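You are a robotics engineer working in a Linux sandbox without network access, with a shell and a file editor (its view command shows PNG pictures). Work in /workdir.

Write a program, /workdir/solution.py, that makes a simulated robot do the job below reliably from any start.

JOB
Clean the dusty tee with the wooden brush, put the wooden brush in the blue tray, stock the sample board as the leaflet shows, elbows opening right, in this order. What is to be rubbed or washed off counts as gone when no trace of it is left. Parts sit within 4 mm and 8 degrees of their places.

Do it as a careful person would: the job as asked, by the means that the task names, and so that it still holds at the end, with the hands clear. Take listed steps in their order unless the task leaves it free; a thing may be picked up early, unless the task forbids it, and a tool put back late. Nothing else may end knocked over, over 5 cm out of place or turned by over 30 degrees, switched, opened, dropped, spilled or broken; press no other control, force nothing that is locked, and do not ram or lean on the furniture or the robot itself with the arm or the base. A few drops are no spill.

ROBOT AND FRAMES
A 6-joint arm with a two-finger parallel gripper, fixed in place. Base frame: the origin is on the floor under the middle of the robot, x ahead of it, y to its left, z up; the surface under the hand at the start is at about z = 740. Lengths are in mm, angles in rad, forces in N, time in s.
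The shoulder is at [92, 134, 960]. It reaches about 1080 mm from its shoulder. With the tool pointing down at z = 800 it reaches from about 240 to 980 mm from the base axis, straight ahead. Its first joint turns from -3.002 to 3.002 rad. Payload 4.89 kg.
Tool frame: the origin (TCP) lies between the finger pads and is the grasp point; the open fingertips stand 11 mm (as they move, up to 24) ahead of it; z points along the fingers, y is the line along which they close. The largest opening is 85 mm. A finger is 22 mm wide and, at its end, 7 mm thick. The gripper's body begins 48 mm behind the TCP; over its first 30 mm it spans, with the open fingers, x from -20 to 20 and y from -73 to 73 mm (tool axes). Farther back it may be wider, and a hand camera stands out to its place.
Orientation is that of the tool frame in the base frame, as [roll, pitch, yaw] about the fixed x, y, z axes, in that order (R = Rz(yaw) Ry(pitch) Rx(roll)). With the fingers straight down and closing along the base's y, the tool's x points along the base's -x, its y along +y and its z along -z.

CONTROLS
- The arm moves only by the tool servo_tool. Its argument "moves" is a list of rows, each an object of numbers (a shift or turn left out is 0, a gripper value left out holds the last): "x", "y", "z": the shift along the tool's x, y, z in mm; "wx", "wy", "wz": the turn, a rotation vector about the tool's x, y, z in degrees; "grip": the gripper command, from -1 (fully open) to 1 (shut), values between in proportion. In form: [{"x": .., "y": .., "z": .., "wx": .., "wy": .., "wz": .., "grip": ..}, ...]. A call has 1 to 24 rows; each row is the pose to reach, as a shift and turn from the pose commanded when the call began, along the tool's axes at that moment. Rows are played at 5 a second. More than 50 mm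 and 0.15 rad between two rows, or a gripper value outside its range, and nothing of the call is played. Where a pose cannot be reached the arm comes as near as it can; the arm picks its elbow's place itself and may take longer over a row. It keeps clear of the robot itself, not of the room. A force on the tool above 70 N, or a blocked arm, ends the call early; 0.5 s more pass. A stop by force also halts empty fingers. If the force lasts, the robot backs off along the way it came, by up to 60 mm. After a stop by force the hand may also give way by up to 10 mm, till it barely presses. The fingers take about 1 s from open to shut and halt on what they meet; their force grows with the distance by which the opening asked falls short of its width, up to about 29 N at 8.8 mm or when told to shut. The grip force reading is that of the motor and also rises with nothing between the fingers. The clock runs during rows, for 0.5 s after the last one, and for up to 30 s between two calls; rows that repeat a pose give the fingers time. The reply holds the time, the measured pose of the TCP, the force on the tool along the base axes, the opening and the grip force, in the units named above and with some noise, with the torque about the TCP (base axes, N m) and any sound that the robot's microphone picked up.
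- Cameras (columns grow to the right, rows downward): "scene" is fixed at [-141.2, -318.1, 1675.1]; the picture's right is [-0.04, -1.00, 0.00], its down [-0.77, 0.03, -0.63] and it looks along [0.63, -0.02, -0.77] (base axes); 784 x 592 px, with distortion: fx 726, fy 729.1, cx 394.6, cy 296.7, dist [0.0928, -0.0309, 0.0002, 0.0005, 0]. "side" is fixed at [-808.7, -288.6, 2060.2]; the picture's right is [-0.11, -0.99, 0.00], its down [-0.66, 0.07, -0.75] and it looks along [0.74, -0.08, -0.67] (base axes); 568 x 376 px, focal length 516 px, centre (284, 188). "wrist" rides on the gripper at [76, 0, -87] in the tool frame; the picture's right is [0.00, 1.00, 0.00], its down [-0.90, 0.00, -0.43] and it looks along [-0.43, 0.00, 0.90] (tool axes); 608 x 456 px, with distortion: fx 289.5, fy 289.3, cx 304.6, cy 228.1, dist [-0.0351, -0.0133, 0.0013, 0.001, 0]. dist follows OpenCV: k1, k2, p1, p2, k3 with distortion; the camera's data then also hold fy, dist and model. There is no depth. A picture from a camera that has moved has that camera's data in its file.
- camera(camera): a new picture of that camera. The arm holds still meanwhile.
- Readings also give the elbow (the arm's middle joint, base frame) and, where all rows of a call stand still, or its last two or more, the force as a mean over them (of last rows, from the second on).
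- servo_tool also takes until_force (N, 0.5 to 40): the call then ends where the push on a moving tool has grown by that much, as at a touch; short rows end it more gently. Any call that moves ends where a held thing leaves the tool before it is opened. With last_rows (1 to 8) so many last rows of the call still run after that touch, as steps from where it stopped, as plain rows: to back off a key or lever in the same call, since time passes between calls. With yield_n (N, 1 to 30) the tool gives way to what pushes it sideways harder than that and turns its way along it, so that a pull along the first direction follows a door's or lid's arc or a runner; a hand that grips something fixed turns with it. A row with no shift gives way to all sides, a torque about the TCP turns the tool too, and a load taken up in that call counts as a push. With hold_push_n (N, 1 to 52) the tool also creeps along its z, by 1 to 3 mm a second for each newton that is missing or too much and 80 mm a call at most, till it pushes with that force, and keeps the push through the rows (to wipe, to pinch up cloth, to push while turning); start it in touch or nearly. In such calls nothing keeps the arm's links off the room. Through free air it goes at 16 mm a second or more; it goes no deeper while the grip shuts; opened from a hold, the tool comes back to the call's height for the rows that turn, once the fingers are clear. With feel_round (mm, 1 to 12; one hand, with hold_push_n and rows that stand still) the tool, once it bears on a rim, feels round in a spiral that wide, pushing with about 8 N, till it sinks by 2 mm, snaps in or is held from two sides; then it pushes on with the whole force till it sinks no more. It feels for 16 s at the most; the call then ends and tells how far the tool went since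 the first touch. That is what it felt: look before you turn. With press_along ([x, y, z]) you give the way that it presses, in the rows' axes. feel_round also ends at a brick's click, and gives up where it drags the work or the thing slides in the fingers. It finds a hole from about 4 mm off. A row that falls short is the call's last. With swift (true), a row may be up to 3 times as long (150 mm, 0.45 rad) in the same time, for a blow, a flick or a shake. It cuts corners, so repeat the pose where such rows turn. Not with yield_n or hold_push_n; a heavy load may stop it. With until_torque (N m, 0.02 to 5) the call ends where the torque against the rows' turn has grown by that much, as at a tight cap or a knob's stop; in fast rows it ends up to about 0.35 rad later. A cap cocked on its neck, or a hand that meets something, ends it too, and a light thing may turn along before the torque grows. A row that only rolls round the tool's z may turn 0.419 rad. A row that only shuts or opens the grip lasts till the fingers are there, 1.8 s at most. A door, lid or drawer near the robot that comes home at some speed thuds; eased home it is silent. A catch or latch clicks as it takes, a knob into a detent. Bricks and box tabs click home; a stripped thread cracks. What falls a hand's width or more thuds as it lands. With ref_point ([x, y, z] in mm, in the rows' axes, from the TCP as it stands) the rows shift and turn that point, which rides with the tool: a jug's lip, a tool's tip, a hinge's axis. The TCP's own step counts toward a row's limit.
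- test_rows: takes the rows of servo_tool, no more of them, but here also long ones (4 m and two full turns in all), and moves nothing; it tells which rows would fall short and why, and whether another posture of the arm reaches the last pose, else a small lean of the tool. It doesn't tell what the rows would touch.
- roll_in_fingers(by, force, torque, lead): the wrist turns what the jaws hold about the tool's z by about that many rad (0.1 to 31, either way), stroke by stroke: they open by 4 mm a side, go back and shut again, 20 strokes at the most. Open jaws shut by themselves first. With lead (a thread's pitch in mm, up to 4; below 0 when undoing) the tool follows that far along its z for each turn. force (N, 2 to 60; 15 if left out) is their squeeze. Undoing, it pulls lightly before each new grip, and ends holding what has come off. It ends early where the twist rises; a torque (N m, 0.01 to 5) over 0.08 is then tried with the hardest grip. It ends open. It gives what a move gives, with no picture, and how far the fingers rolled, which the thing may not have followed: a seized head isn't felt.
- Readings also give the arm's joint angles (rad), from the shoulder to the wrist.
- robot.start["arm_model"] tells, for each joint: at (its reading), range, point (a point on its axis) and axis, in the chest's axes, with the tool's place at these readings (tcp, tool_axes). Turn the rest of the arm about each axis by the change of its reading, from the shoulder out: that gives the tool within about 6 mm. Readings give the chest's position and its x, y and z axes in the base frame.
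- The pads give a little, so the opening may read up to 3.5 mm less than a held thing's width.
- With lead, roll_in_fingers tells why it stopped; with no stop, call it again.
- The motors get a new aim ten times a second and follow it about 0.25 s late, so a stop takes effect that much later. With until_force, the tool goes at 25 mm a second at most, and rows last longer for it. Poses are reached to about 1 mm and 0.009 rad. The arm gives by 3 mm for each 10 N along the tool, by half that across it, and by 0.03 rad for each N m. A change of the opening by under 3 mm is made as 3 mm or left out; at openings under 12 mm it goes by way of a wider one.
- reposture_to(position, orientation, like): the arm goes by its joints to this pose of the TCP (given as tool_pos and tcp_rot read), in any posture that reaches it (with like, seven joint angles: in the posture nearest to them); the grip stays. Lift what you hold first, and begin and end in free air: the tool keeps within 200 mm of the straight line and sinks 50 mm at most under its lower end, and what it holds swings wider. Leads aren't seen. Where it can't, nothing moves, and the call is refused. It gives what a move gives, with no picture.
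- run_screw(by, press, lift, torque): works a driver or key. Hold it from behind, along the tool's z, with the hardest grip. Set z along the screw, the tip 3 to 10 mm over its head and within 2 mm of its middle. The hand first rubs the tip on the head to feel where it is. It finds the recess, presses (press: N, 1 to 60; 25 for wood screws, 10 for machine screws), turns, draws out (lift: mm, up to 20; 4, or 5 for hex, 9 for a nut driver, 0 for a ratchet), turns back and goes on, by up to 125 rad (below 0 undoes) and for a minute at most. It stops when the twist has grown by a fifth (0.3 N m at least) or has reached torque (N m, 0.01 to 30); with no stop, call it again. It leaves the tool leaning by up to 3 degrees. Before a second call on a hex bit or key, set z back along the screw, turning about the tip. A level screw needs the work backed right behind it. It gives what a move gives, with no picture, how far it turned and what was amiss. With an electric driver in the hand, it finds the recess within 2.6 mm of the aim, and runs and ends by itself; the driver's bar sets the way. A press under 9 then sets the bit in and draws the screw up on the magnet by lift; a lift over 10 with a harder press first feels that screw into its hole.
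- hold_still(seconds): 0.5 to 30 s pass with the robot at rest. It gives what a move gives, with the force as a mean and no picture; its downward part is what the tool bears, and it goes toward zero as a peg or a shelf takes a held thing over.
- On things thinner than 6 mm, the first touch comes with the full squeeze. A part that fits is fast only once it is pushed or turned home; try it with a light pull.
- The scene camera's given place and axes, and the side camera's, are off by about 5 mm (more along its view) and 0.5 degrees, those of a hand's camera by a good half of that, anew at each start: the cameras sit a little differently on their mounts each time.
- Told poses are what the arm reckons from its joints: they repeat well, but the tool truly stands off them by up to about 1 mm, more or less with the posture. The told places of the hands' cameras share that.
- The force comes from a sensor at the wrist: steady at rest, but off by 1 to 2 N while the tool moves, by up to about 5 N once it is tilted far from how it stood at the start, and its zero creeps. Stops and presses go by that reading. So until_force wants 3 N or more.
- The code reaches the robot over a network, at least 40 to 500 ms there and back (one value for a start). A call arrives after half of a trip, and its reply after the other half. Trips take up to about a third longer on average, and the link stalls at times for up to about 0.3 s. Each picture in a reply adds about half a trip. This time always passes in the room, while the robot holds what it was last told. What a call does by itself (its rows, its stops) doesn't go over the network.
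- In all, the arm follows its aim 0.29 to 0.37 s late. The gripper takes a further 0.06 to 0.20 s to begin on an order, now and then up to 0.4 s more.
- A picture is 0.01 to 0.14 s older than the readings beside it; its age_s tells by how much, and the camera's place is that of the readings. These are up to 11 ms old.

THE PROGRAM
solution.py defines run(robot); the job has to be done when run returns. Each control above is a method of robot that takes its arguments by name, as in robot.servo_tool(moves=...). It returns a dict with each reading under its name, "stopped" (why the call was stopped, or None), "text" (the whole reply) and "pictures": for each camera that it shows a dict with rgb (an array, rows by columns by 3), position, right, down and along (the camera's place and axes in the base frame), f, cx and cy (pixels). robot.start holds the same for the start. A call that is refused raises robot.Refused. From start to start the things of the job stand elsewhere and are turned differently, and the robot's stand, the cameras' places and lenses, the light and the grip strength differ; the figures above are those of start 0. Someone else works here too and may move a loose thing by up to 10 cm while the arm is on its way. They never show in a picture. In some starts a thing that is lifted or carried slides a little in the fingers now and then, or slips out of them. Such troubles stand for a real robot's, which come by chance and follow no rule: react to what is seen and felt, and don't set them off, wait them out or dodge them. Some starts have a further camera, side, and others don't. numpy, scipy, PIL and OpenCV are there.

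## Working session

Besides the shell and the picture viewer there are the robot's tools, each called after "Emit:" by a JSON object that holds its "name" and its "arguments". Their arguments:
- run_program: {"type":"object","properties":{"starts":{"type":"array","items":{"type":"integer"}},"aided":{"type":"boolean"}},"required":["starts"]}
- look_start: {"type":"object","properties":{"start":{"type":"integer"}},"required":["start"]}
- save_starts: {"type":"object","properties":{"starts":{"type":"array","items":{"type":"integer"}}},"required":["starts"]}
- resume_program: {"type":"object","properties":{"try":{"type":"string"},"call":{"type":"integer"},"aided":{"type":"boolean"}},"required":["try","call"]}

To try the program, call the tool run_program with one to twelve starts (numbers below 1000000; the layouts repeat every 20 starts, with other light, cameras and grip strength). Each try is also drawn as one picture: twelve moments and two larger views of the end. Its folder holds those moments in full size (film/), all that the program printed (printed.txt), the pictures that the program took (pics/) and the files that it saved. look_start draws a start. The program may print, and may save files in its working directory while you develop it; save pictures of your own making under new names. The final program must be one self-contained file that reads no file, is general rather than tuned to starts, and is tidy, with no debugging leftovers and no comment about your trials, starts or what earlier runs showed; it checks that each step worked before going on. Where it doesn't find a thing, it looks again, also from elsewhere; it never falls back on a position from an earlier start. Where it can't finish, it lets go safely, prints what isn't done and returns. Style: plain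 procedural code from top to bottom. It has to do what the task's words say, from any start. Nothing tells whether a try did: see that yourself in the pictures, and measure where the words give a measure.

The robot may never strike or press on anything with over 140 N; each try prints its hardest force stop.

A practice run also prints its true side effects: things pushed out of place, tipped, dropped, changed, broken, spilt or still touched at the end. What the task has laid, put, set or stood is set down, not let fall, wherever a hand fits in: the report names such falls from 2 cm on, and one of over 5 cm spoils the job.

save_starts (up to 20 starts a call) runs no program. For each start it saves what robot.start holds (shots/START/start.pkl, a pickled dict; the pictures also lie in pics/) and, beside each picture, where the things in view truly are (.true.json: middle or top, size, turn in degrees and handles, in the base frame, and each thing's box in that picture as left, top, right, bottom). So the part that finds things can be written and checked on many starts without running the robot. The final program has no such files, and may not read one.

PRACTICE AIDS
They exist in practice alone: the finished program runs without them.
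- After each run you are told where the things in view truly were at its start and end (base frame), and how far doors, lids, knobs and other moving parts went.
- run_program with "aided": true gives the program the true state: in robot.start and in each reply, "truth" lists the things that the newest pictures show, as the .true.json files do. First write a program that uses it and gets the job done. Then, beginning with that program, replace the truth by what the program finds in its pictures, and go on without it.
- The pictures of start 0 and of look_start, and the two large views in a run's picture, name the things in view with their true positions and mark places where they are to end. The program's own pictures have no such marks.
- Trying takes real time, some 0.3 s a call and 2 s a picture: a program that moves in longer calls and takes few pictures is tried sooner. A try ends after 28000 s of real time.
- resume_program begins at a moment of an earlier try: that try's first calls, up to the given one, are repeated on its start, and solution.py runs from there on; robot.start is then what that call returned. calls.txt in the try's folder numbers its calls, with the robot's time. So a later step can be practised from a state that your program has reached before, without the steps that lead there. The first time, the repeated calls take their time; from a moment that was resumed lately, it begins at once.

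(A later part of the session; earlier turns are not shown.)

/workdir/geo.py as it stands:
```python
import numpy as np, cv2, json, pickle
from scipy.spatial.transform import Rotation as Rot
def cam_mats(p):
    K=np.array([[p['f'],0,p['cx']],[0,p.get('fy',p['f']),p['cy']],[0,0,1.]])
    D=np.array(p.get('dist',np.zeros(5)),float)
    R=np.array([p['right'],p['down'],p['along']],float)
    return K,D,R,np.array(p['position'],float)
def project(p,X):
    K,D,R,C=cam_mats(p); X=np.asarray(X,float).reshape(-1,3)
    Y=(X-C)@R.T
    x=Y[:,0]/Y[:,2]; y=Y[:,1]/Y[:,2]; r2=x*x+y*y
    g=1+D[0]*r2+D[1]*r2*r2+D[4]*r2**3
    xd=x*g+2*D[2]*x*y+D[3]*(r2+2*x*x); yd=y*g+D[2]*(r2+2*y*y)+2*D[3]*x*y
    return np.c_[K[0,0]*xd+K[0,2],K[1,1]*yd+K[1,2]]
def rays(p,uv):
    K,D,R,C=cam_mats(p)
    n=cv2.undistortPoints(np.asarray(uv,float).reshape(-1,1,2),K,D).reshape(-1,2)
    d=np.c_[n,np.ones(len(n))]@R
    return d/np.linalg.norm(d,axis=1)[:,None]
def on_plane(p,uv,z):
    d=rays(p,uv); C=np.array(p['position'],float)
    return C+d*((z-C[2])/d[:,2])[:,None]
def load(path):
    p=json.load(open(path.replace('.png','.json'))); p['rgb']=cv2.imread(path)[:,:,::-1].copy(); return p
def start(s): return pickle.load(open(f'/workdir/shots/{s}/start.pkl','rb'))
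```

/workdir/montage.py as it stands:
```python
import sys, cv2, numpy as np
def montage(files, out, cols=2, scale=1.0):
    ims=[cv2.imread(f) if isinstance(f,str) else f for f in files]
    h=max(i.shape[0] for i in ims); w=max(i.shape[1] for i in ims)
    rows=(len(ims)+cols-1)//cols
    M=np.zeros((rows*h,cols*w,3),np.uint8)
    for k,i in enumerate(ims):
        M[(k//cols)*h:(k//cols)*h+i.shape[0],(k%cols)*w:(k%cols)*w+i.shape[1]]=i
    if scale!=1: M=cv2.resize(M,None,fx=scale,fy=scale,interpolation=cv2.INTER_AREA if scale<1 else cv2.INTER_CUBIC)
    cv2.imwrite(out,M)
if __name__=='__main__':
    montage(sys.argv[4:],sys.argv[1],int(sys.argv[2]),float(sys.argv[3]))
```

```bash
cd /workdir; cat > lib0.py <<'E'
import numpy as np, cv2, time
from scipy.spatial.transform import Rotation as Rot
CAM=np.array([76.,0,-87]); 
S={}
def note(r):
    S['r']=r; S['p']=np.array(r['tool_pos'],float); S['R']=Rot.from_euler('xyz',r['tcp_rot']).as_matrix()
    return r
def unit(v): v=np.asarray(v,float); return v/np.linalg.norm(v)
def rows_to(p,R,step=45,turn=0.13,grip=None):
    d=S['R'].T@(np.asarray(p,float)-S['p']); w=Rot.from_matrix(S['R'].T@R).as_rotvec()
    n=int(max(1,np.ceil(np.linalg.norm(d)/step),np.ceil(np.linalg.norm(w)/turn)))
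    rows=[]
    for i in range(1,min(n,24)+1):
        a=i/n; r=dict(zip(['x','y','z','wx','wy','wz'],[float(v) for v in np.r_[d*a,np.degrees(w*a)]]))
        if grip is not None: r['grip']=grip
        rows.append(r)
    return rows,n<=24
def goto(robot,p,R,step=45,turn=0.13,grip=None,**kw):
    while True:
        rows,done=rows_to(p,R,step,turn,grip)
        r=note(robot.servo_tool(moves=rows,**kw))
        if done or r['stopped']: break
    return r
def frame(z,x):
    z=unit(z); x=np.asarray(x,float); x=unit(x-z*(x@z)); return np.c_[x,np.cross(z,x),z]
def look_pose(target,dirn,dist,up):
    # camera looks along dirn; the picture's up is near `up`
    C=frame(dirn,up)  # x=up, z=along
    a=np.arctan2(0.4285,0.9035)
    R=C@Rot.from_euler('y',a).as_matrix()
    c=np.asarray(target,float)-unit(dirn)*dist
    return c-R@CAM,R
def snap(robot,cam='wrist'):
    r=robot.camera(camera=cam); return r
E
cat > exp1.py <<'E'
def run(robot):
    note(robot.start)
    print(robot.start.get('truth'))
    back=unit([1,-1,0]); right=unit([-1,-1,0]); up=np.array([0,0,1.])
    r=goto(robot,[560,-300,1100],frame(-up,back)); print(r['text'], r.keys(), list(r['pictures']))
    r=snap(robot); print(r['text'], r.keys())
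    mid=np.array([825,-473,740.])+back*70+up*130
    d=unit(back*0.87-up*0.5)
    p,R=look_pose(mid,d,300,up); print(p,R)
    r=goto(robot,p,R); print(r['text']); snap(robot)
    for off,h in ((-100,0),(100,0),(100,-50)):
        p,R=look_pose(mid+right*off+up*h-back*(-h*0.55),d,190,up)
        r=goto(robot,p,R); print(r['text']); snap(robot)
    r=goto(robot,[560,-360,1000],frame(-up,back))
    p,R=look_pose([620,-420,750],-up,260,back)
    r=goto(robot,p,R); print(r['text']); snap(robot)
    p,R=look_pose([406,-375,753],-up,170,back)
    r=goto(robot,p,R); print(r['text']); snap(robot)
    p,R=look_pose([316,-511,760],-up,220,back)
    r=goto(robot,p,R); print(r['text']); snap(robot)
E
cat lib0.py exp1.py > solution.py
```

```text
(no output)
```

Emit:
{"name": "run_program", "arguments": {"starts": [0], "aided": true}}

```text
start 0: the program ran to its end; ended at 22 s after 17 calls; force stops 0; side effects: none; picture: runs/002_start0/film.png
truly, at the start (base frame, mm): wooden brush middle [316.0, -511.0, 763.0], turned 75.0 degrees; dusty tee middle [406.0, -375.0, 753.0], turned -44.0 degrees; sample tray top [320.0, -615.0, 744.0], turned -135.0 degrees; large sample tee middle [742.0, -177.0, 756.0], turned 33.0 degrees; large sample elbow middle [506.0, -296.0, 756.0], turned -30.0 degrees; small sample coupler middle [558.0, -220.0, 753.0], turned -12.0 degrees; small sample elbow middle [648.0, -142.0, 753.0], turned -45.0 degrees
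truly, at the end (base frame, mm): wooden brush middle [316.0, -511.0, 763.0], turned 75.0 degrees; dusty tee middle [406.0, -375.0, 753.0], turned -44.0 degrees; sample tray top [320.0, -615.0, 744.0], turned -135.0 degrees; large sample tee middle [742.0, -177.0, 756.0], turned 33.0 degrees; large sample elbow middle [506.0, -296.0, 756.0], turned -30.0 degrees; small sample coupler middle [558.0, -220.0, 753.0], turned -12.0 degrees; small sample elbow middle [648.0, -142.0, 753.0], turned -45.0 degrees; sample board leaflet middle [896.0, -541.0, 873.0], turned -136.0 degrees; brush rest middle [395.0, -525.0, 750.0], turned -35.0 degrees; blue tray middle [320.0, -615.0, 750.0], turned -135.0 degrees
row 3: the arm was blocked; the commanded pose is now the measured one
t: 14.2
tool_pos: [816.8, -423.7, 900.6]
tcp_rot: [-2.634, -1.445, -1.29]
ft_force: [1.4, -1.9, -0.3]
moment: [0.06, -0.04, 0.04]
grip_width: 85.1
finger_force: 0.0
joint angles: [-0.621, 1.121, 0.0, 1.393, 3.972, 1.726, -3.063]
elbow: [375.0, -217.0, 1144.8]
out of reach, approached as far as the arm can: row 2 (row 2: joint 6 at its end (1 is at the shoulder); short by 13.0 mm and 0.052 rad)
joints allow a turn about the tool's z of: [6.109, 0.0]
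the forearm leant on something, up to 31 N
chest position: [-0.0, 0.1, 960.0]
chest axes: [[1.0, 0.0, 0.0], [0.0, 1.0, 0.0], [0.0, 0.0, 1.0]]
stops so far: 2
stopped in row 2: the arm was blocked (forearm on something outside); the commanded pose is now the measured one
t: 18.0
tool_pos: [671.3, -388.2, 948.0]
tcp_rot: [-3.103, -0.646, -0.845]
ft_force: [1.9, -0.9, -0.6]
moment: [0.11, 0.17, -0.05]
grip_width: 85.1
finger_force: 0.0
joint angles: [-0.745, 0.469, 0.0, 1.822, 2.937, 1.592, -3.061]
elbow: [205.8, -125.1, 1339.0]
out of reach, approached as far as the arm can: row 1 (row 1: joint 6 at its end (1 is at the shoulder); short by 23.0 mm and 0.052 rad)
joints allow a turn about the tool's z of: [6.109, 0.0]
chest position: [-0.0, 0.1, 960.0]
chest axes: [[1.0, 0.0, 0.0], [0.0, 1.0, 0.0], [0.0, 0.0, 1.0]]
stops so far: 2
t: 19.5
tool_pos: [654.5, -384.8, 939.7]
tcp_rot: [-3.095, -0.628, -0.857]
ft_force: [1.8, -0.8, -1.0]
moment: [0.06, 0.12, -0.05]
grip_width: 85.1
finger_force: 0.0
joint angles: [-0.761, 0.45, 0.0, 1.868, 2.948, 1.581, -3.063]
elbow: [199.1, -121.8, 1342.8]
out of reach, approached as far as the arm can: row 1 (row 1: joint 6 at its end (1 is at the shoulder); short by 21.0 mm and 0.017 rad)
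joints allow a turn about the tool's z of: [6.109, 0.0]
chest position: [-0.0, 0.1, 960.0]
chest axes: [[1.0, 0.0, 0.0], [0.0, 1.0, 0.0], [0.0, 0.0, 1.0]]
stops so far: 2
t: 21.0
tool_pos: [645.3, -385.9, 937.7]
tcp_rot: [-3.096, -0.627, -0.869]
ft_force: [1.3, -1.1, -1.2]
moment: [0.11, 0.08, -0.02]
grip_width: 85.1
finger_force: 0.1
joint angles: [-0.771, 0.44, 0.0, 1.888, 2.957, 1.583, -3.061]
elbow: [194.9, -120.9, 1344.9]
out of reach, approached as far as the arm can: row 1 (row 1: joint 6 at its end (1 is at the shoulder); short by 33.0 mm and 0.017 rad)
joints allow a turn about the tool's z of: [6.109, 0.0]
chest position: [-0.0, 0.1, 960.0]
chest axes: [[1.0, 0.0, 0.0], [0.0, 1.0, 0.0], [0.0, 0.0, 1.0]]
stops so far: 2
```

```bash
cd /workdir; ls runs/002_start0 runs/002_start0/pics; cat runs/002_start0/calls.txt | cut -c1-200; head -c 2500 runs/002_start0/printed.txt | tail -c 1300
```

```text
runs/002_start0:
calls.txt
film
film.png
pics
printed.txt
solution.py

runs/002_start0/pics:
000_scene.json
000_scene.png
000_side.json
000_side.png
000_wrist.json
000_wrist.png
002_wrist.json
002_wrist.png
005_wrist.json
005_wrist.png
007_wrist.json
007_wrist.png
009_wrist.json
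009_wrist.png
012_wrist.json
012_wrist.png
015_wrist.json
015_wrist.png
018_wrist.json
018_wrist.png
020_wrist.json
020_wrist.png
1 4.6 s servo_tool
2 4.8 s camera
3 8.2 s servo_tool
4 8.4 s camera
5 10.1 s servo_tool
6 10.4 s camera
7 11.8 s servo_tool
8 12.1 s camera
9 14.2 s servo_tool
10 14.5 s camera
11 16.8 s servo_tool
12 18.0 s servo_tool
13 18.3 s camera
14 19.5 s servo_tool
15 19.8 s camera
16 21.0 s servo_tool
17 21.3 s camera
lbow: [119.0, -47.0, 1378.1]
out of reach, approached as far as the arm can: row 19 (row 19: joint 6 at its end (1 is at the shoulder); short by 7.0 mm and 0.052 rad)
joints allow a turn about the tool's z of: [6.109, 0.0]
chest position: [-0.0, 0.1, 960.0]
chest axes: [[1.0, -0.0001, 0.0], [0.0001, 1.0, 0.0], [0.0, 0.0, 1.0]] dict_keys(['stopped', 'text', 't', 'tool_pos', 'tcp_rot', 'ft_force', 'moment', 'grip_width', 'finger_force', 'joint angles', 'elbow', 'out of reach, approached as far as the arm can', "joints allow a turn about the tool's z of", 'chest position', 'chest axes', 'truth', 'pictures']) []
taken dict_keys(['stopped', 'text', 'taken', 'truth', 'pictures'])
[ 747.67494037 -395.67494037  936.87504339] [[ 0.0556401  -0.70710678  0.70491431]
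 [-0.0556401  -0.70710678 -0.70491431]
 [ 0.99689937  0.         -0.07868698]]
t: 8.2
tool_pos: [725.5, -380.4, 956.4]
tcp_rot: [-2.99, -1.293, -0.953]
ft_force: [1.4, -1.5, -1.0]
moment: [0.0, -0.08, 0.01]
grip_width: 85.1
finger_force: 0.1
joint angles: [-0.651, 0.782, 0.0, 1.817, 3.894, 1.709, -3.06]
elbow: [303.0, -176.0, 1261.2]
out of reach, approached as far as the arm can: row 11 (row 11: joint 6 at its end (1 is at the shoulder); short by 11.0 mm and 0.087 rad)
joints allow a turn about the tool's z of: [6.109, 0.0]
che
```

View /workdir/runs/002_start0/film.png

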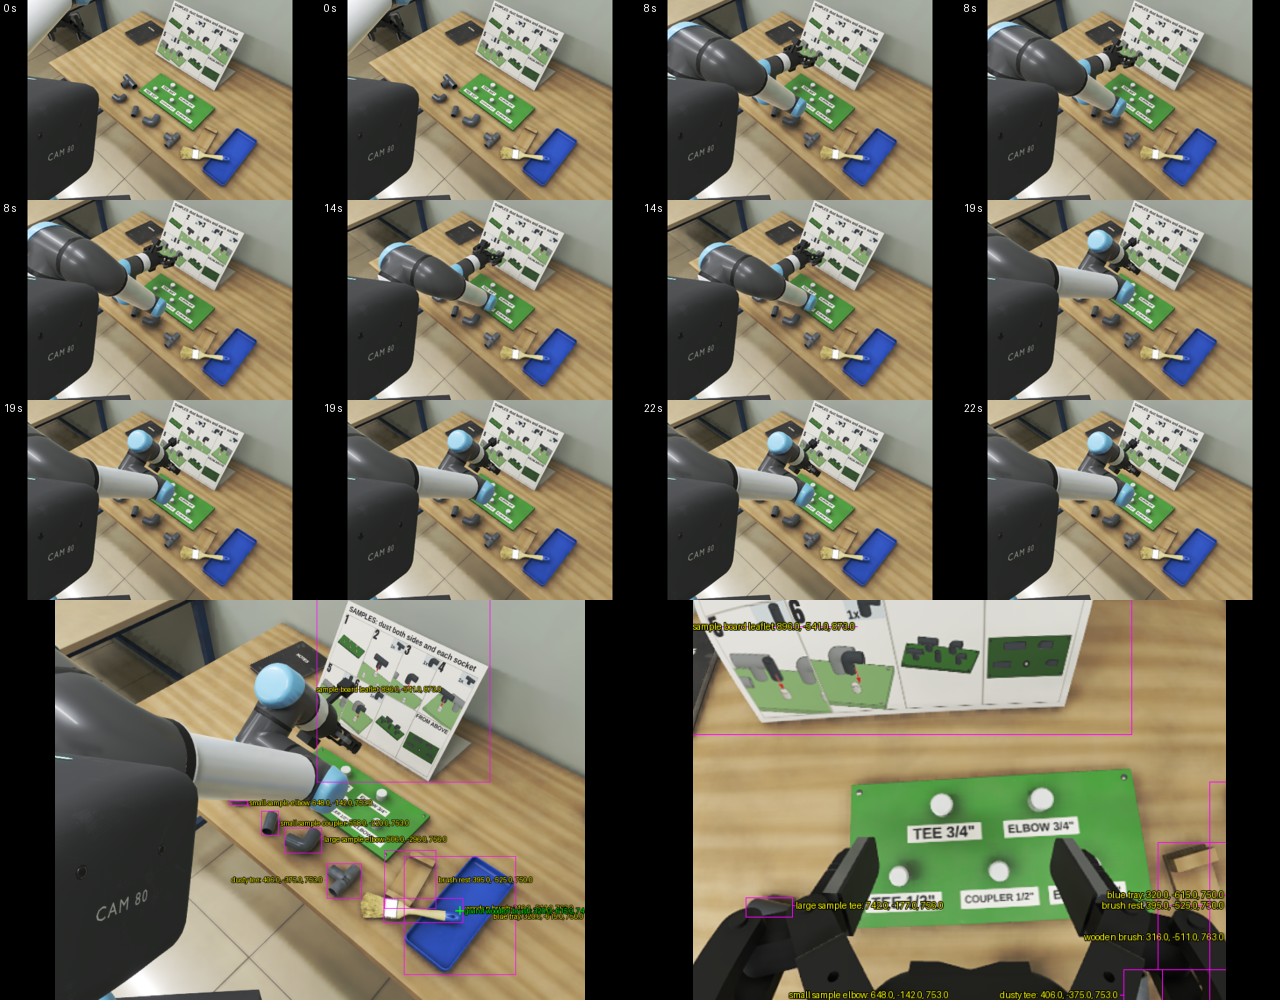

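```bash
cd /workdir; python3 montage.py v/a.png 2 1.5 runs/002_start0/pics/{005,007,009,012}_wrist.png
```

```text
(no output)
```

View /workdir/v/a.png

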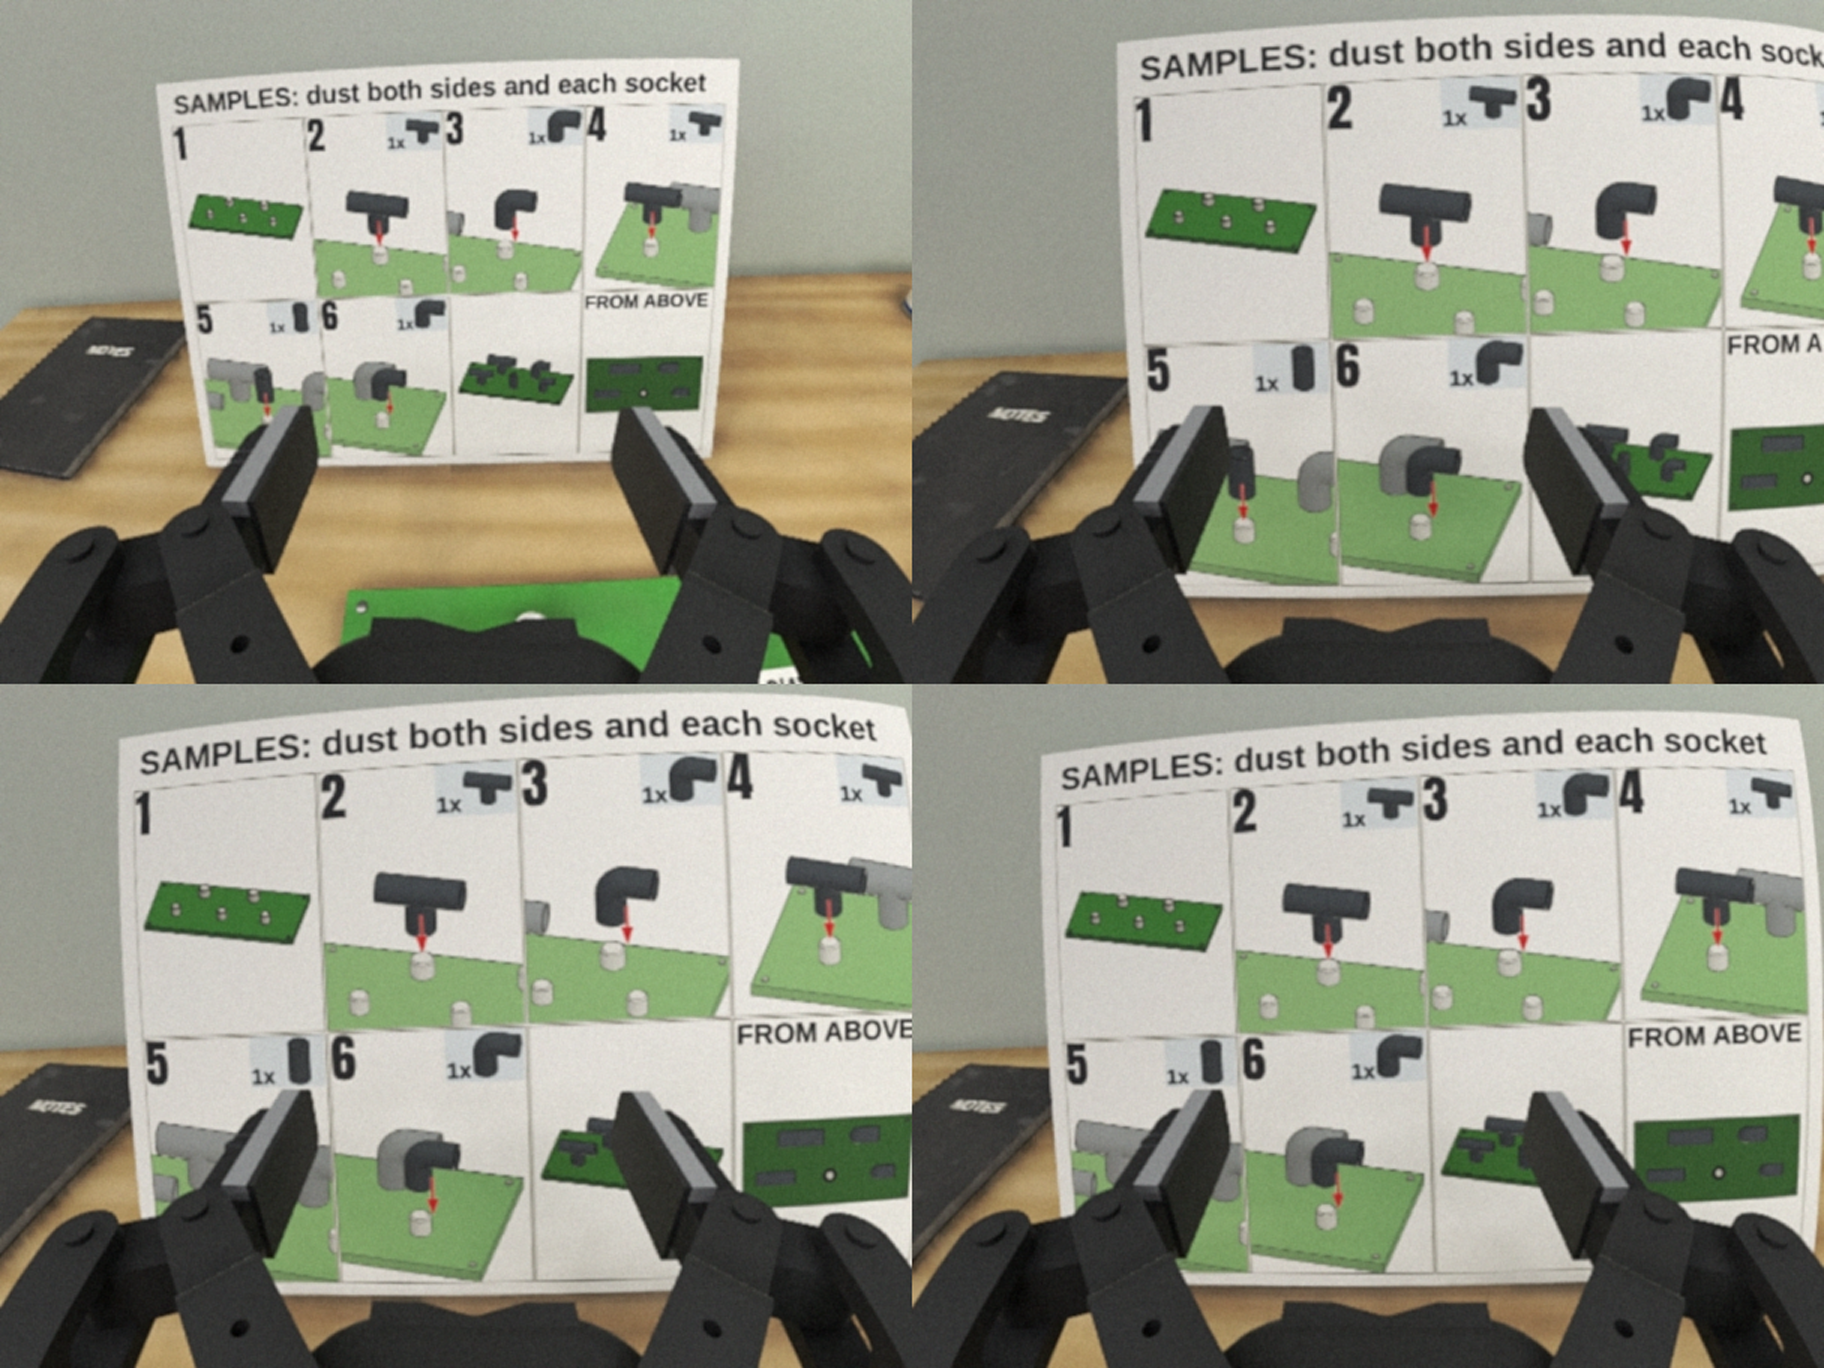

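```bash
cd /workdir
cat > exp1.py <<'E'
def run(robot):
    note(robot.start)
    back=unit([1,-1,0]); right=unit([-1,-1,0]); up=np.array([0,0,1.])
    def look(t,d,dist,u):
        p,R=look_pose(t,d,dist,u)
        r=goto(robot,p,R); print(r['tool_pos'],r['joint angles'],r['stopped']); return snap(robot)
    r=goto(robot,[500,-300,1050],frame(-up,-back))
    look([620,-420,750],-up,260,-back)
    look([316,-511,760],-up,220,-back)
    look([316,-511,760],-up-back*0.6,220,-back)
    look([406,-375,753],-up,160,-back)
    r=look([406,-375,753],-up-back*0.47,150,-back)
    print(r['truth'])
    r=goto(robot,[406,-375,775],frame(-up,-back)); snap(robot)
    r=goto(robot,[406,-375,850],frame(-up,-back));
    r=goto(robot,[406,-375,850],frame(-up,right));
    r=goto(robot,[406,-375,775],frame(-up,right)); snap(robot)
    r=goto(robot,[406,-375,850],frame(-up,right));
    r=goto(robot,[406,-375,850],frame(-up,-back));
    r=goto(robot,[406,-375,850],frame(-up,-right));
    r=goto(robot,[406,-375,775],frame(-up,-right)); snap(robot)
    r=goto(robot,[406,-375,850],frame(-up,-right));
    r=goto(robot,[602,-397,850],frame(-up,-back));
    r=goto(robot,[602,-397,790],frame(-up,-back)); snap(robot)
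    r=goto(robot,[602,-397,900],frame(-up,-back));
E
cat lib0.py exp1.py > solution.py
```

```text
(no output)
```

Emit:
{"name": "run_program", "arguments": {"starts": [0], "aided": true}}

```text
start 0: the program ran to its end; ended at 42 s after 27 calls; force stops 0; side effects: none; picture: runs/003_start0/film.png
truly, at the start (base frame, mm): wooden brush middle [316.0, -511.0, 763.0], turned 75.0 degrees; dusty tee middle [406.0, -375.0, 753.0], turned -44.0 degrees; sample tray top [320.0, -615.0, 744.0], turned -135.0 degrees; large sample tee middle [742.0, -177.0, 756.0], turned 33.0 degrees; large sample elbow middle [506.0, -296.0, 756.0], turned -30.0 degrees; small sample coupler middle [558.0, -220.0, 753.0], turned -12.0 degrees; small sample elbow middle [648.0, -142.0, 753.0], turned -45.0 degrees
truly, at the end (base frame, mm): wooden brush middle [316.0, -511.0, 763.0], turned 75.0 degrees; dusty tee middle [406.0, -375.0, 753.0], turned -44.0 degrees; sample tray top [320.0, -615.0, 744.0], turned -135.0 degrees; large sample tee middle [742.0, -177.0, 756.0], turned 33.0 degrees; large sample elbow middle [506.0, -296.0, 756.0], turned -30.0 degrees; small sample coupler middle [558.0, -220.0, 753.0], turned -12.0 degrees; small sample elbow middle [648.0, -142.0, 753.0], turned -45.0 degrees; brush rest middle [395.0, -525.0, 750.0], turned -35.0 degrees; sample board leaflet middle [896.0, -541.0, 873.0], turned -136.0 degrees; blue tray middle [320.0, -615.0, 750.0], turned -135.0 degrees
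[642.4, -442.5, 898.8] [-0.826, 0.944, 0.0, 0.752, 1.253, 1.593, -0.037] None
[337.8, -533.7, 868.0] [-1.239, 0.621, 0.0, 1.424, 1.644, 1.756, -0.417] None
[375.1, -568.6, 837.6] [-1.157, 1.166, 0.0, 0.595, 0.815, 1.88, -0.218] None
[428.3, -398.2, 801.1] [-1.026, 0.6, 0.0, 1.658, 1.82, 1.676, -0.216] None
[437.5, -406.6, 775.3] [-0.995, 0.909, 0.0, 1.239, 1.285, 1.733, -0.134] None
[{'name': 'wooden brush', 'centre': [316.0, -511.0, 763.0], 'size': [198.0, 52.0, 13.0], 'yaw': 75.0, 'tilt': 21, 'foot_top_z': [735.0, 791.0]}, {'name': 'dusty tee', 'centre': [406.0, -375.0, 753.0], 'size': [78.0, 53.0, 27.0], 'yaw': -44.0, 'tilt': 0, 'foot_top_z': [740.0, 767.0]}, {'name': 'sample tray', 'top': [320.0, -615.0, 744.0], 'size': [94.0, 254.0], 'yaw': -135.0}, {'name': 'large sample tee', 'centre': [742.0, -177.0, 756.0], 'size': [92.0, 63.0, 32.0], 'yaw': 33.0, 'tilt': 0, 'foot_top_z': [740.0, 772.0]}, {'name': 'large sample elbow', 'centre': [506.0, -296.0, 756.0], 'size': [63.0, 63.0, 32.0], 'yaw': -30.0, 'tilt': 0, 'foot_top_z': [740.0, 772.0]}, {'name': 'small sample coupler', 'centre': [558.0, -220.0, 753.0], 'size': [51.0, 27.0, 27.0], 'yaw': -12.0, 'tilt': 10, 'foot_top_z': [738.0, 769.0]}, {'name': 'small sample elbow', 'centre': [648.0, -142.0, 753.0], 'size': [53.0, 53.0, 27.0], 'yaw': -45.0, 'tilt': 0, 'foot_top_z': [740.0, 767.0]}, {'name': 'brush rest', 'centre': [395.0, -525.0, 750.0], 'size': [140.0, 56.0, 19.0], 'yaw': -35.0, 'tilt': 0, 'foot_top_z': [740.0, 759.0]}, {'name': 'blue tray', 'centre': [320.0, -615.0, 750.0], 'size': [100.0, 260.0, 20.0], 'yaw': -135.0, 'tilt': 0, 'foot_top_z': [740.0, 760.0]}]
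```

```bash
cd /workdir; ls runs/003_start0/pics/*wrist.png; python3 montage.py v/a.png 3 1 $(ls runs/003_start0/pics/*_wrist.png | tail -9)
```

```text
runs/003_start0/pics/000_wrist.png
runs/003_start0/pics/003_wrist.png
runs/003_start0/pics/006_wrist.png
runs/003_start0/pics/008_wrist.png
runs/003_start0/pics/011_wrist.png
runs/003_start0/pics/013_wrist.png
runs/003_start0/pics/015_wrist.png
runs/003_start0/pics/021_wrist.png
runs/003_start0/pics/027_wrist.png
runs/003_start0/pics/032_wrist.png
```

View /workdir/v/a.png

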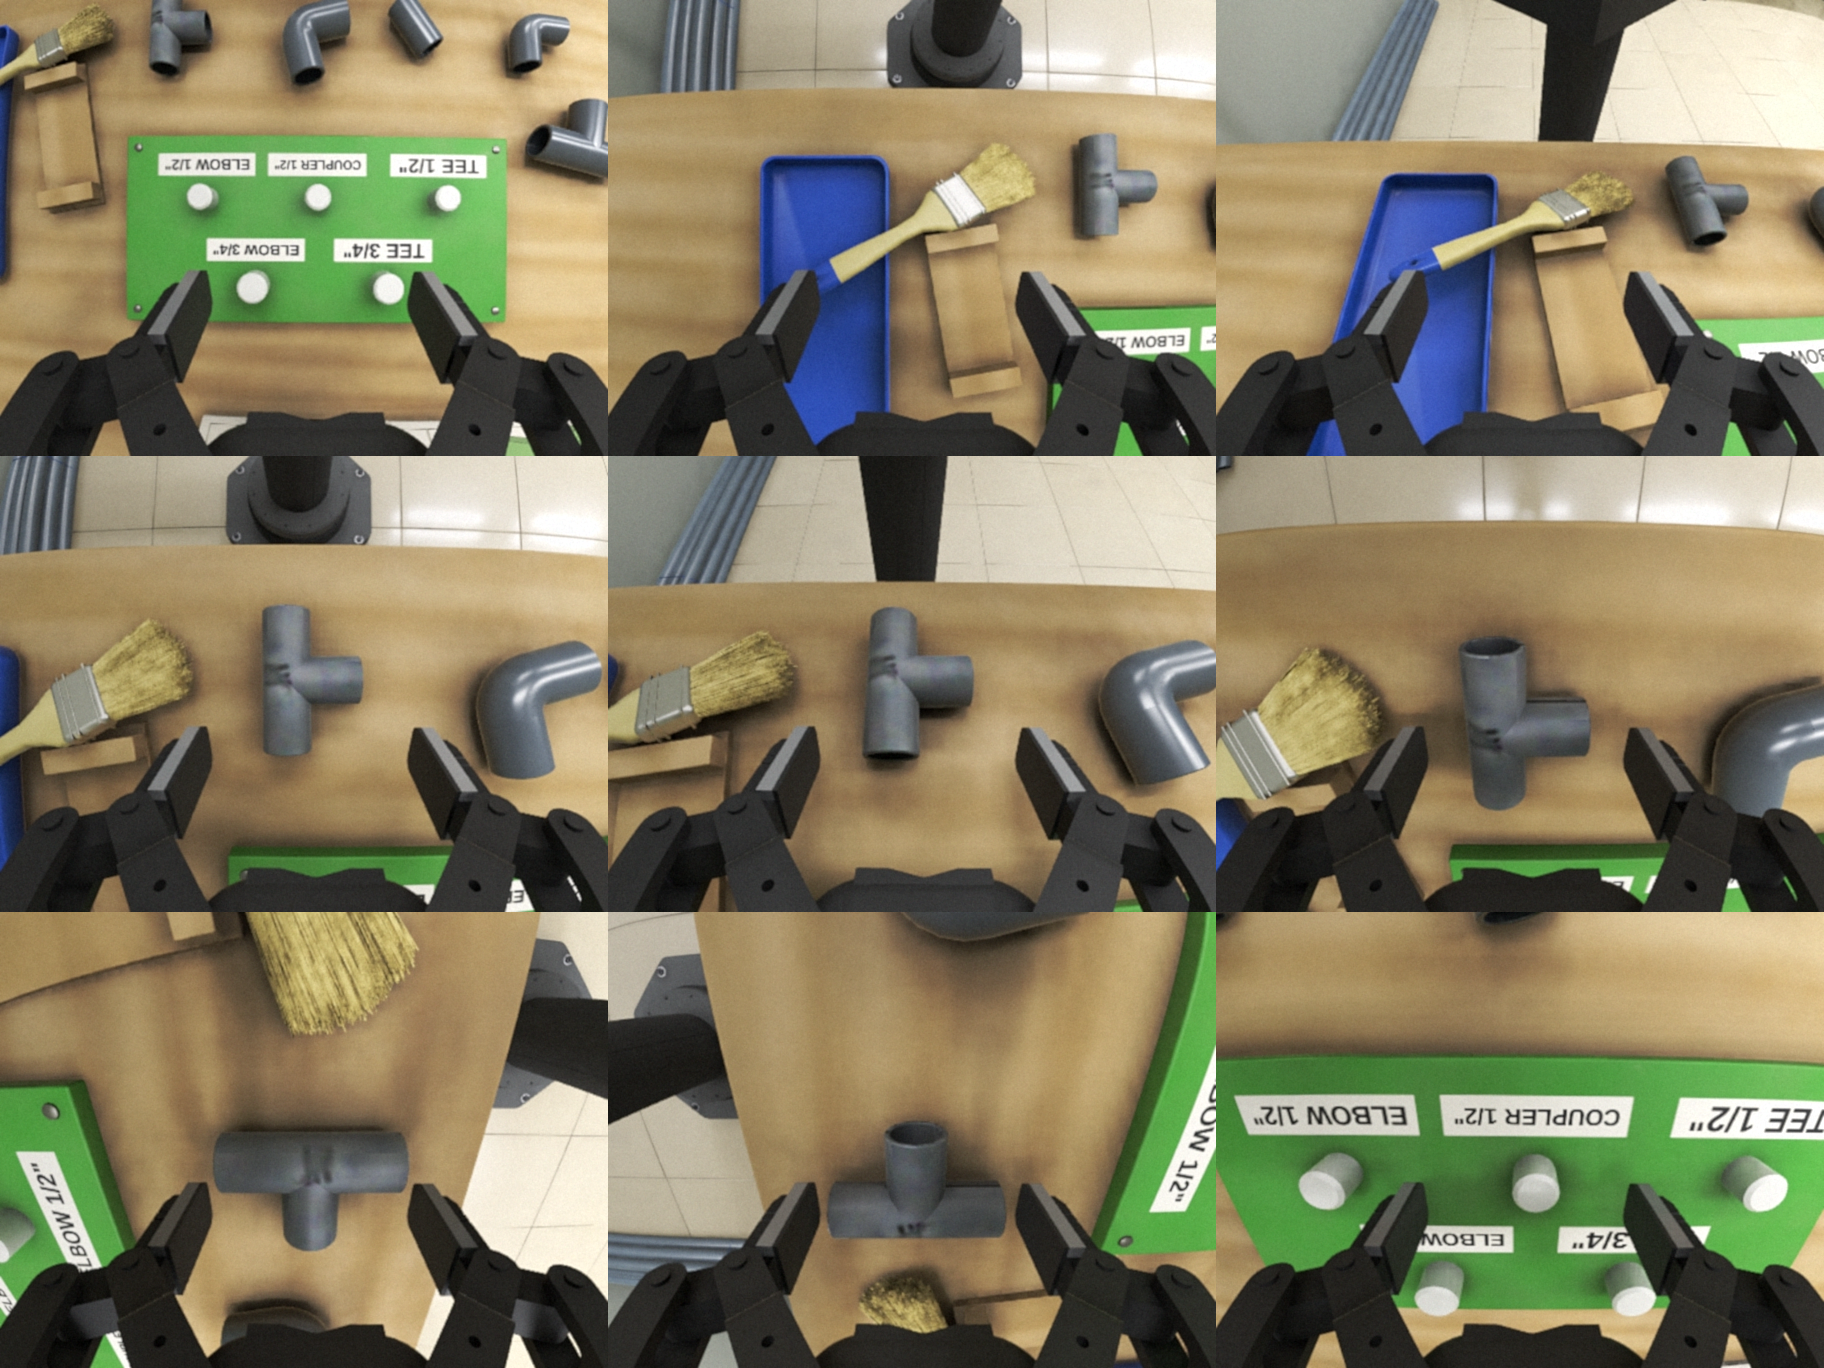

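```bash
cd /workdir; python3 - <<'E'
import cv2, numpy as np
from montage import montage
def crop(n,x,y,w=220,h=200,s=4):
    im=cv2.imread(f'runs/003_start0/pics/{n:03d}_wrist.png')[y:y+h,x:x+w]
    im=np.clip(im.astype(float)*1.5,0,255).astype(np.uint8)
    return cv2.resize(im,None,fx=s,fy=s,interpolation=cv2.INTER_CUBIC)
montage([crop(15,200,165),crop(21,200,170),crop(27,200,170),crop(13,200,130)],'v/a.png',2)
E
```

```text
(no output)
```

View /workdir/v/a.png

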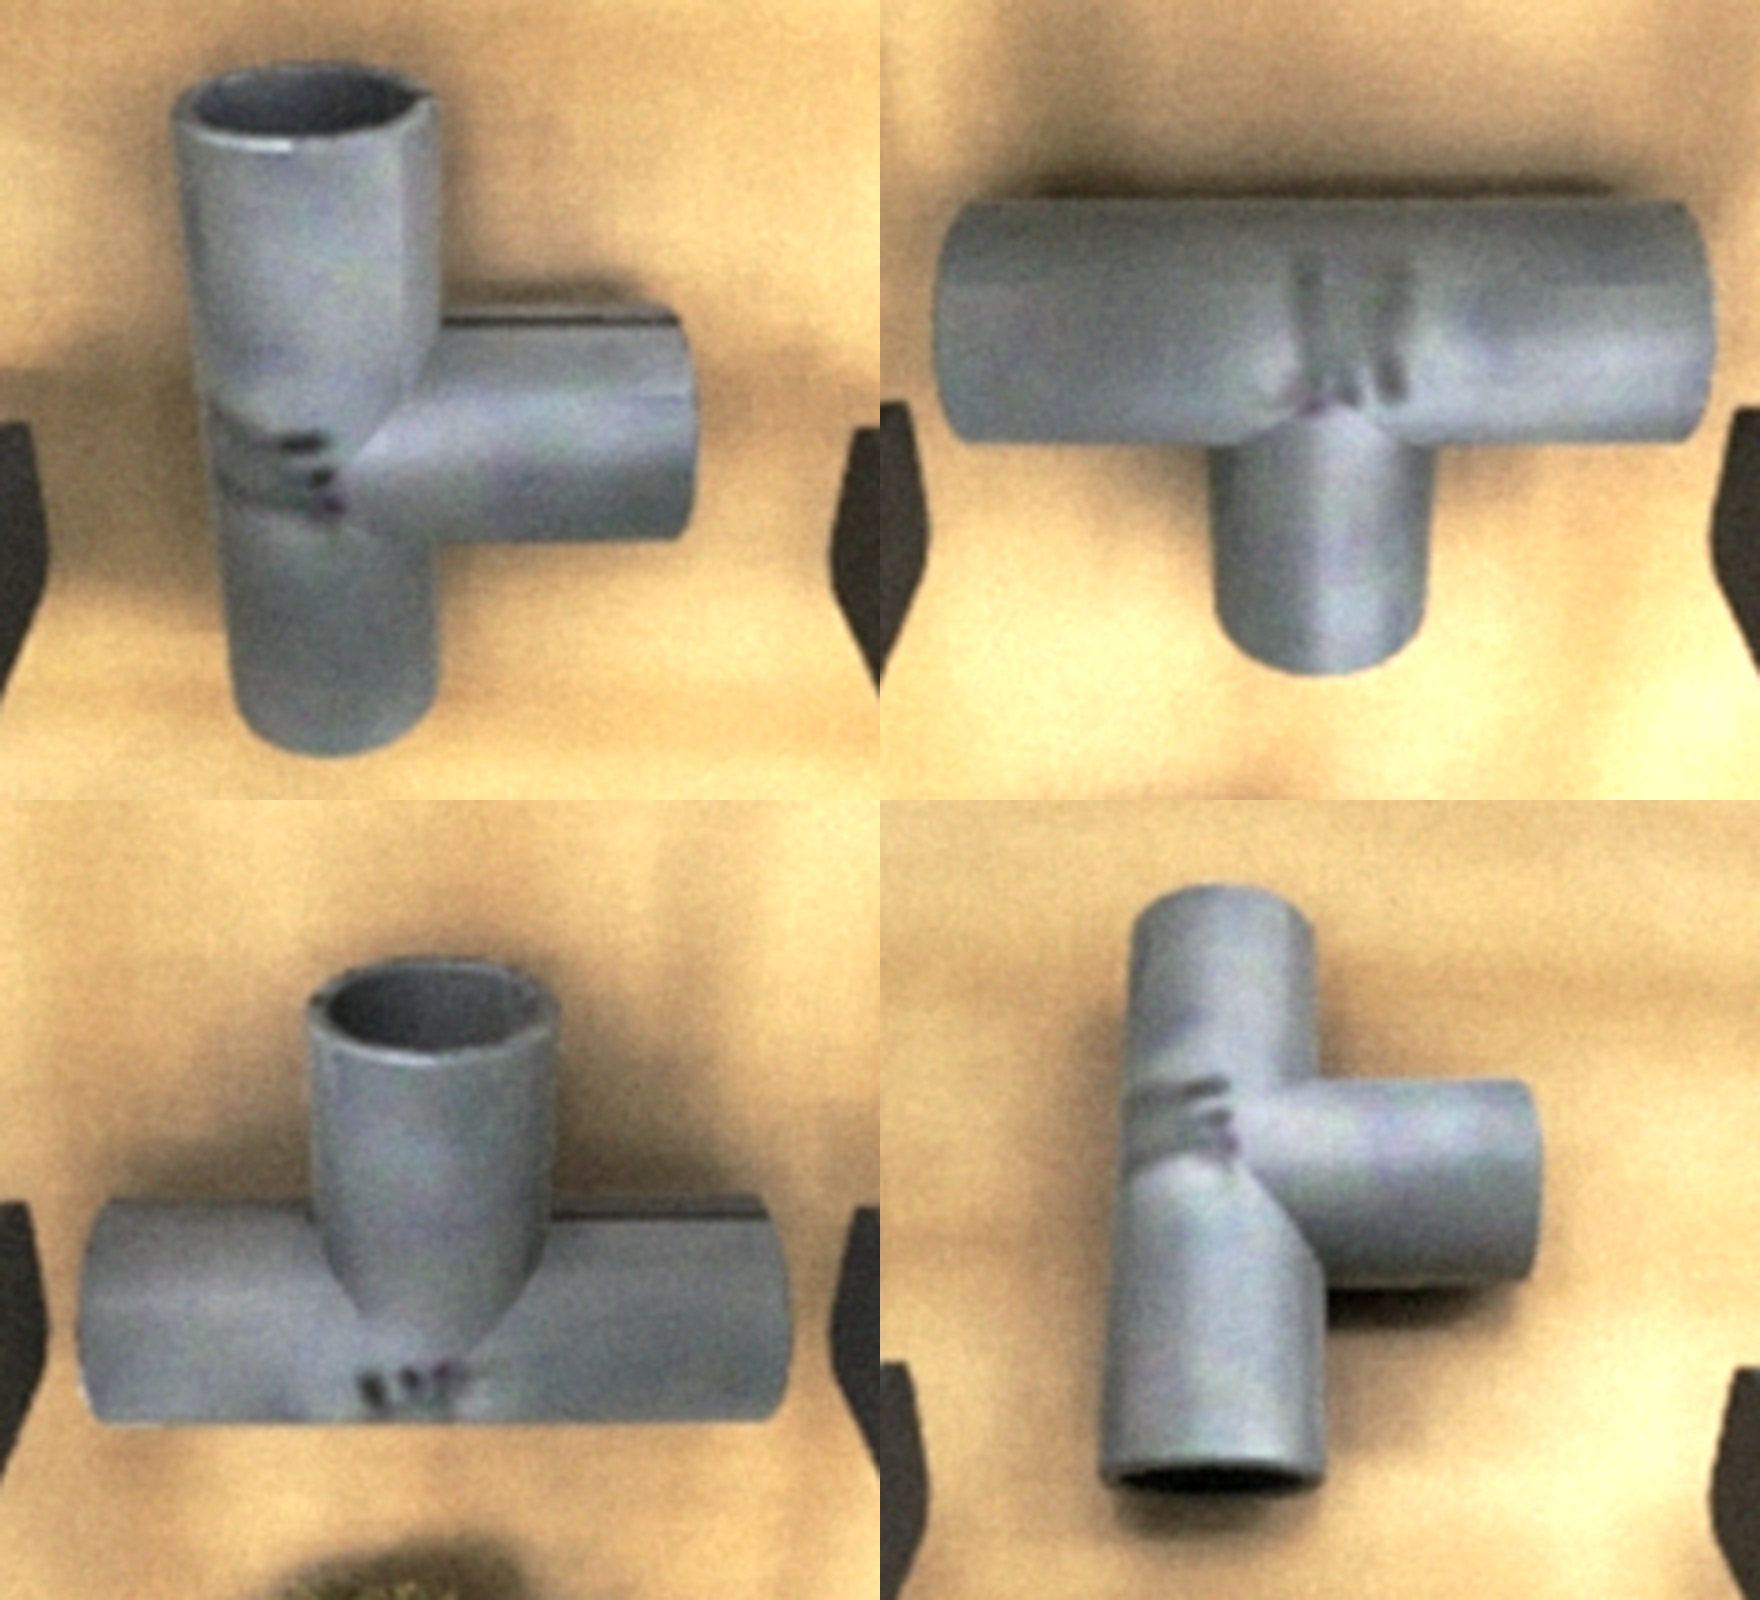

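```bash
cd /workdir; cat >> geo.py <<'E'
def ortho(p,origin,ex,ey,w,h,s):
    """picture on the plane through origin; w,h in mm; s px/mm; centre=origin; columns along ex, rows along ey"""
    u=(np.arange(int(w*s))+.5)/s-w/2; v=(np.arange(int(h*s))+.5)/s-h/2
    U,V=np.meshgrid(u,v)
    X=np.asarray(origin,float)+U[...,None]*np.asarray(ex,float)+V[...,None]*np.asarray(ey,float)
    uv=project(p,X).reshape(len(v),len(u),2).astype(np.float32)
    return cv2.remap(p['rgb'],uv[...,0],uv[...,1],cv2.INTER_CUBIC)[:,:,::-1].copy()
def grid(im,w,h,s,step=10):
    for x in np.arange(-(w//2//step)*step,w/2,step):
        c=int((x+w/2)*s); cv2.line(im,(c,0),(c,12 if x%50 else 30),(0,0,255),1)
        if x%50==0: cv2.putText(im,str(int(x)),(c+2,28),0,0.45,(0,0,255))
        for y in np.arange(-(h//2//step)*step,h/2,step): cv2.circle(im,(c,int((y+h/2)*s)),1,(0,0,255),-1)
    for y in np.arange(-(h//2//step)*step,h/2,step):
        if y%50==0: cv2.putText(im,str(int(y)),(2,int((y+h/2)*s)),0,0.45,(0,0,255))
    return im
def tri(ps,uvs):
    A=np.zeros((3,3));b=np.zeros(3)
    for p,uv in zip(ps,uvs):
        d=rays(p,[uv])[0]; M=np.eye(3)-np.outer(d,d); A+=M; b+=M@np.array(p['position'])
    return np.linalg.solve(A,b)
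E
python3 - <<'E'
from geo import *
from montage import montage
L=lambda n: load(f'runs/003_start0/pics/{n:03d}_wrist.png')
a=np.radians(75); ex=np.array([np.cos(a),np.sin(a),0]); ey=np.array([np.sin(a),-np.cos(a),0])
ims=[grid(ortho(L(n),[316,-511,763],ex,ey,300,100,4),300,100,4) for n in (6,8,11)]
montage(ims,'v/a.png',1)
p,q=L(3),L(32)
for u,v in (((200,197),(1323-1216,1187-912)),((318,197),(1537-1216,1190-912)),((448,198),(1763-1216,1190-912)),((253,289),(1438-1216,1297-912)),((388,289),(1634-1216,1297-912))):
    print(tri([p,q],[u,v]))
print(on_plane(p,[(129,137),(507,140),(504,322),(127,320)],750))
E
```

```text
[ 537.41814292 -465.62880054  765.04324833]
[ 608.69128303 -394.54664945  766.11928631]
[ 686.70542278 -317.51147018  765.59018617]
[ 624.70637868 -489.07886168  764.13011805]
[ 705.87527068 -407.32635724  764.50293699]
[[ 445.17305974 -476.54531432  750.        ]
 [ 692.61943809 -232.61427064  750.        ]
 [ 808.67161953 -352.70069697  750.        ]
 [ 563.37457055 -596.74383163  750.        ]]
```

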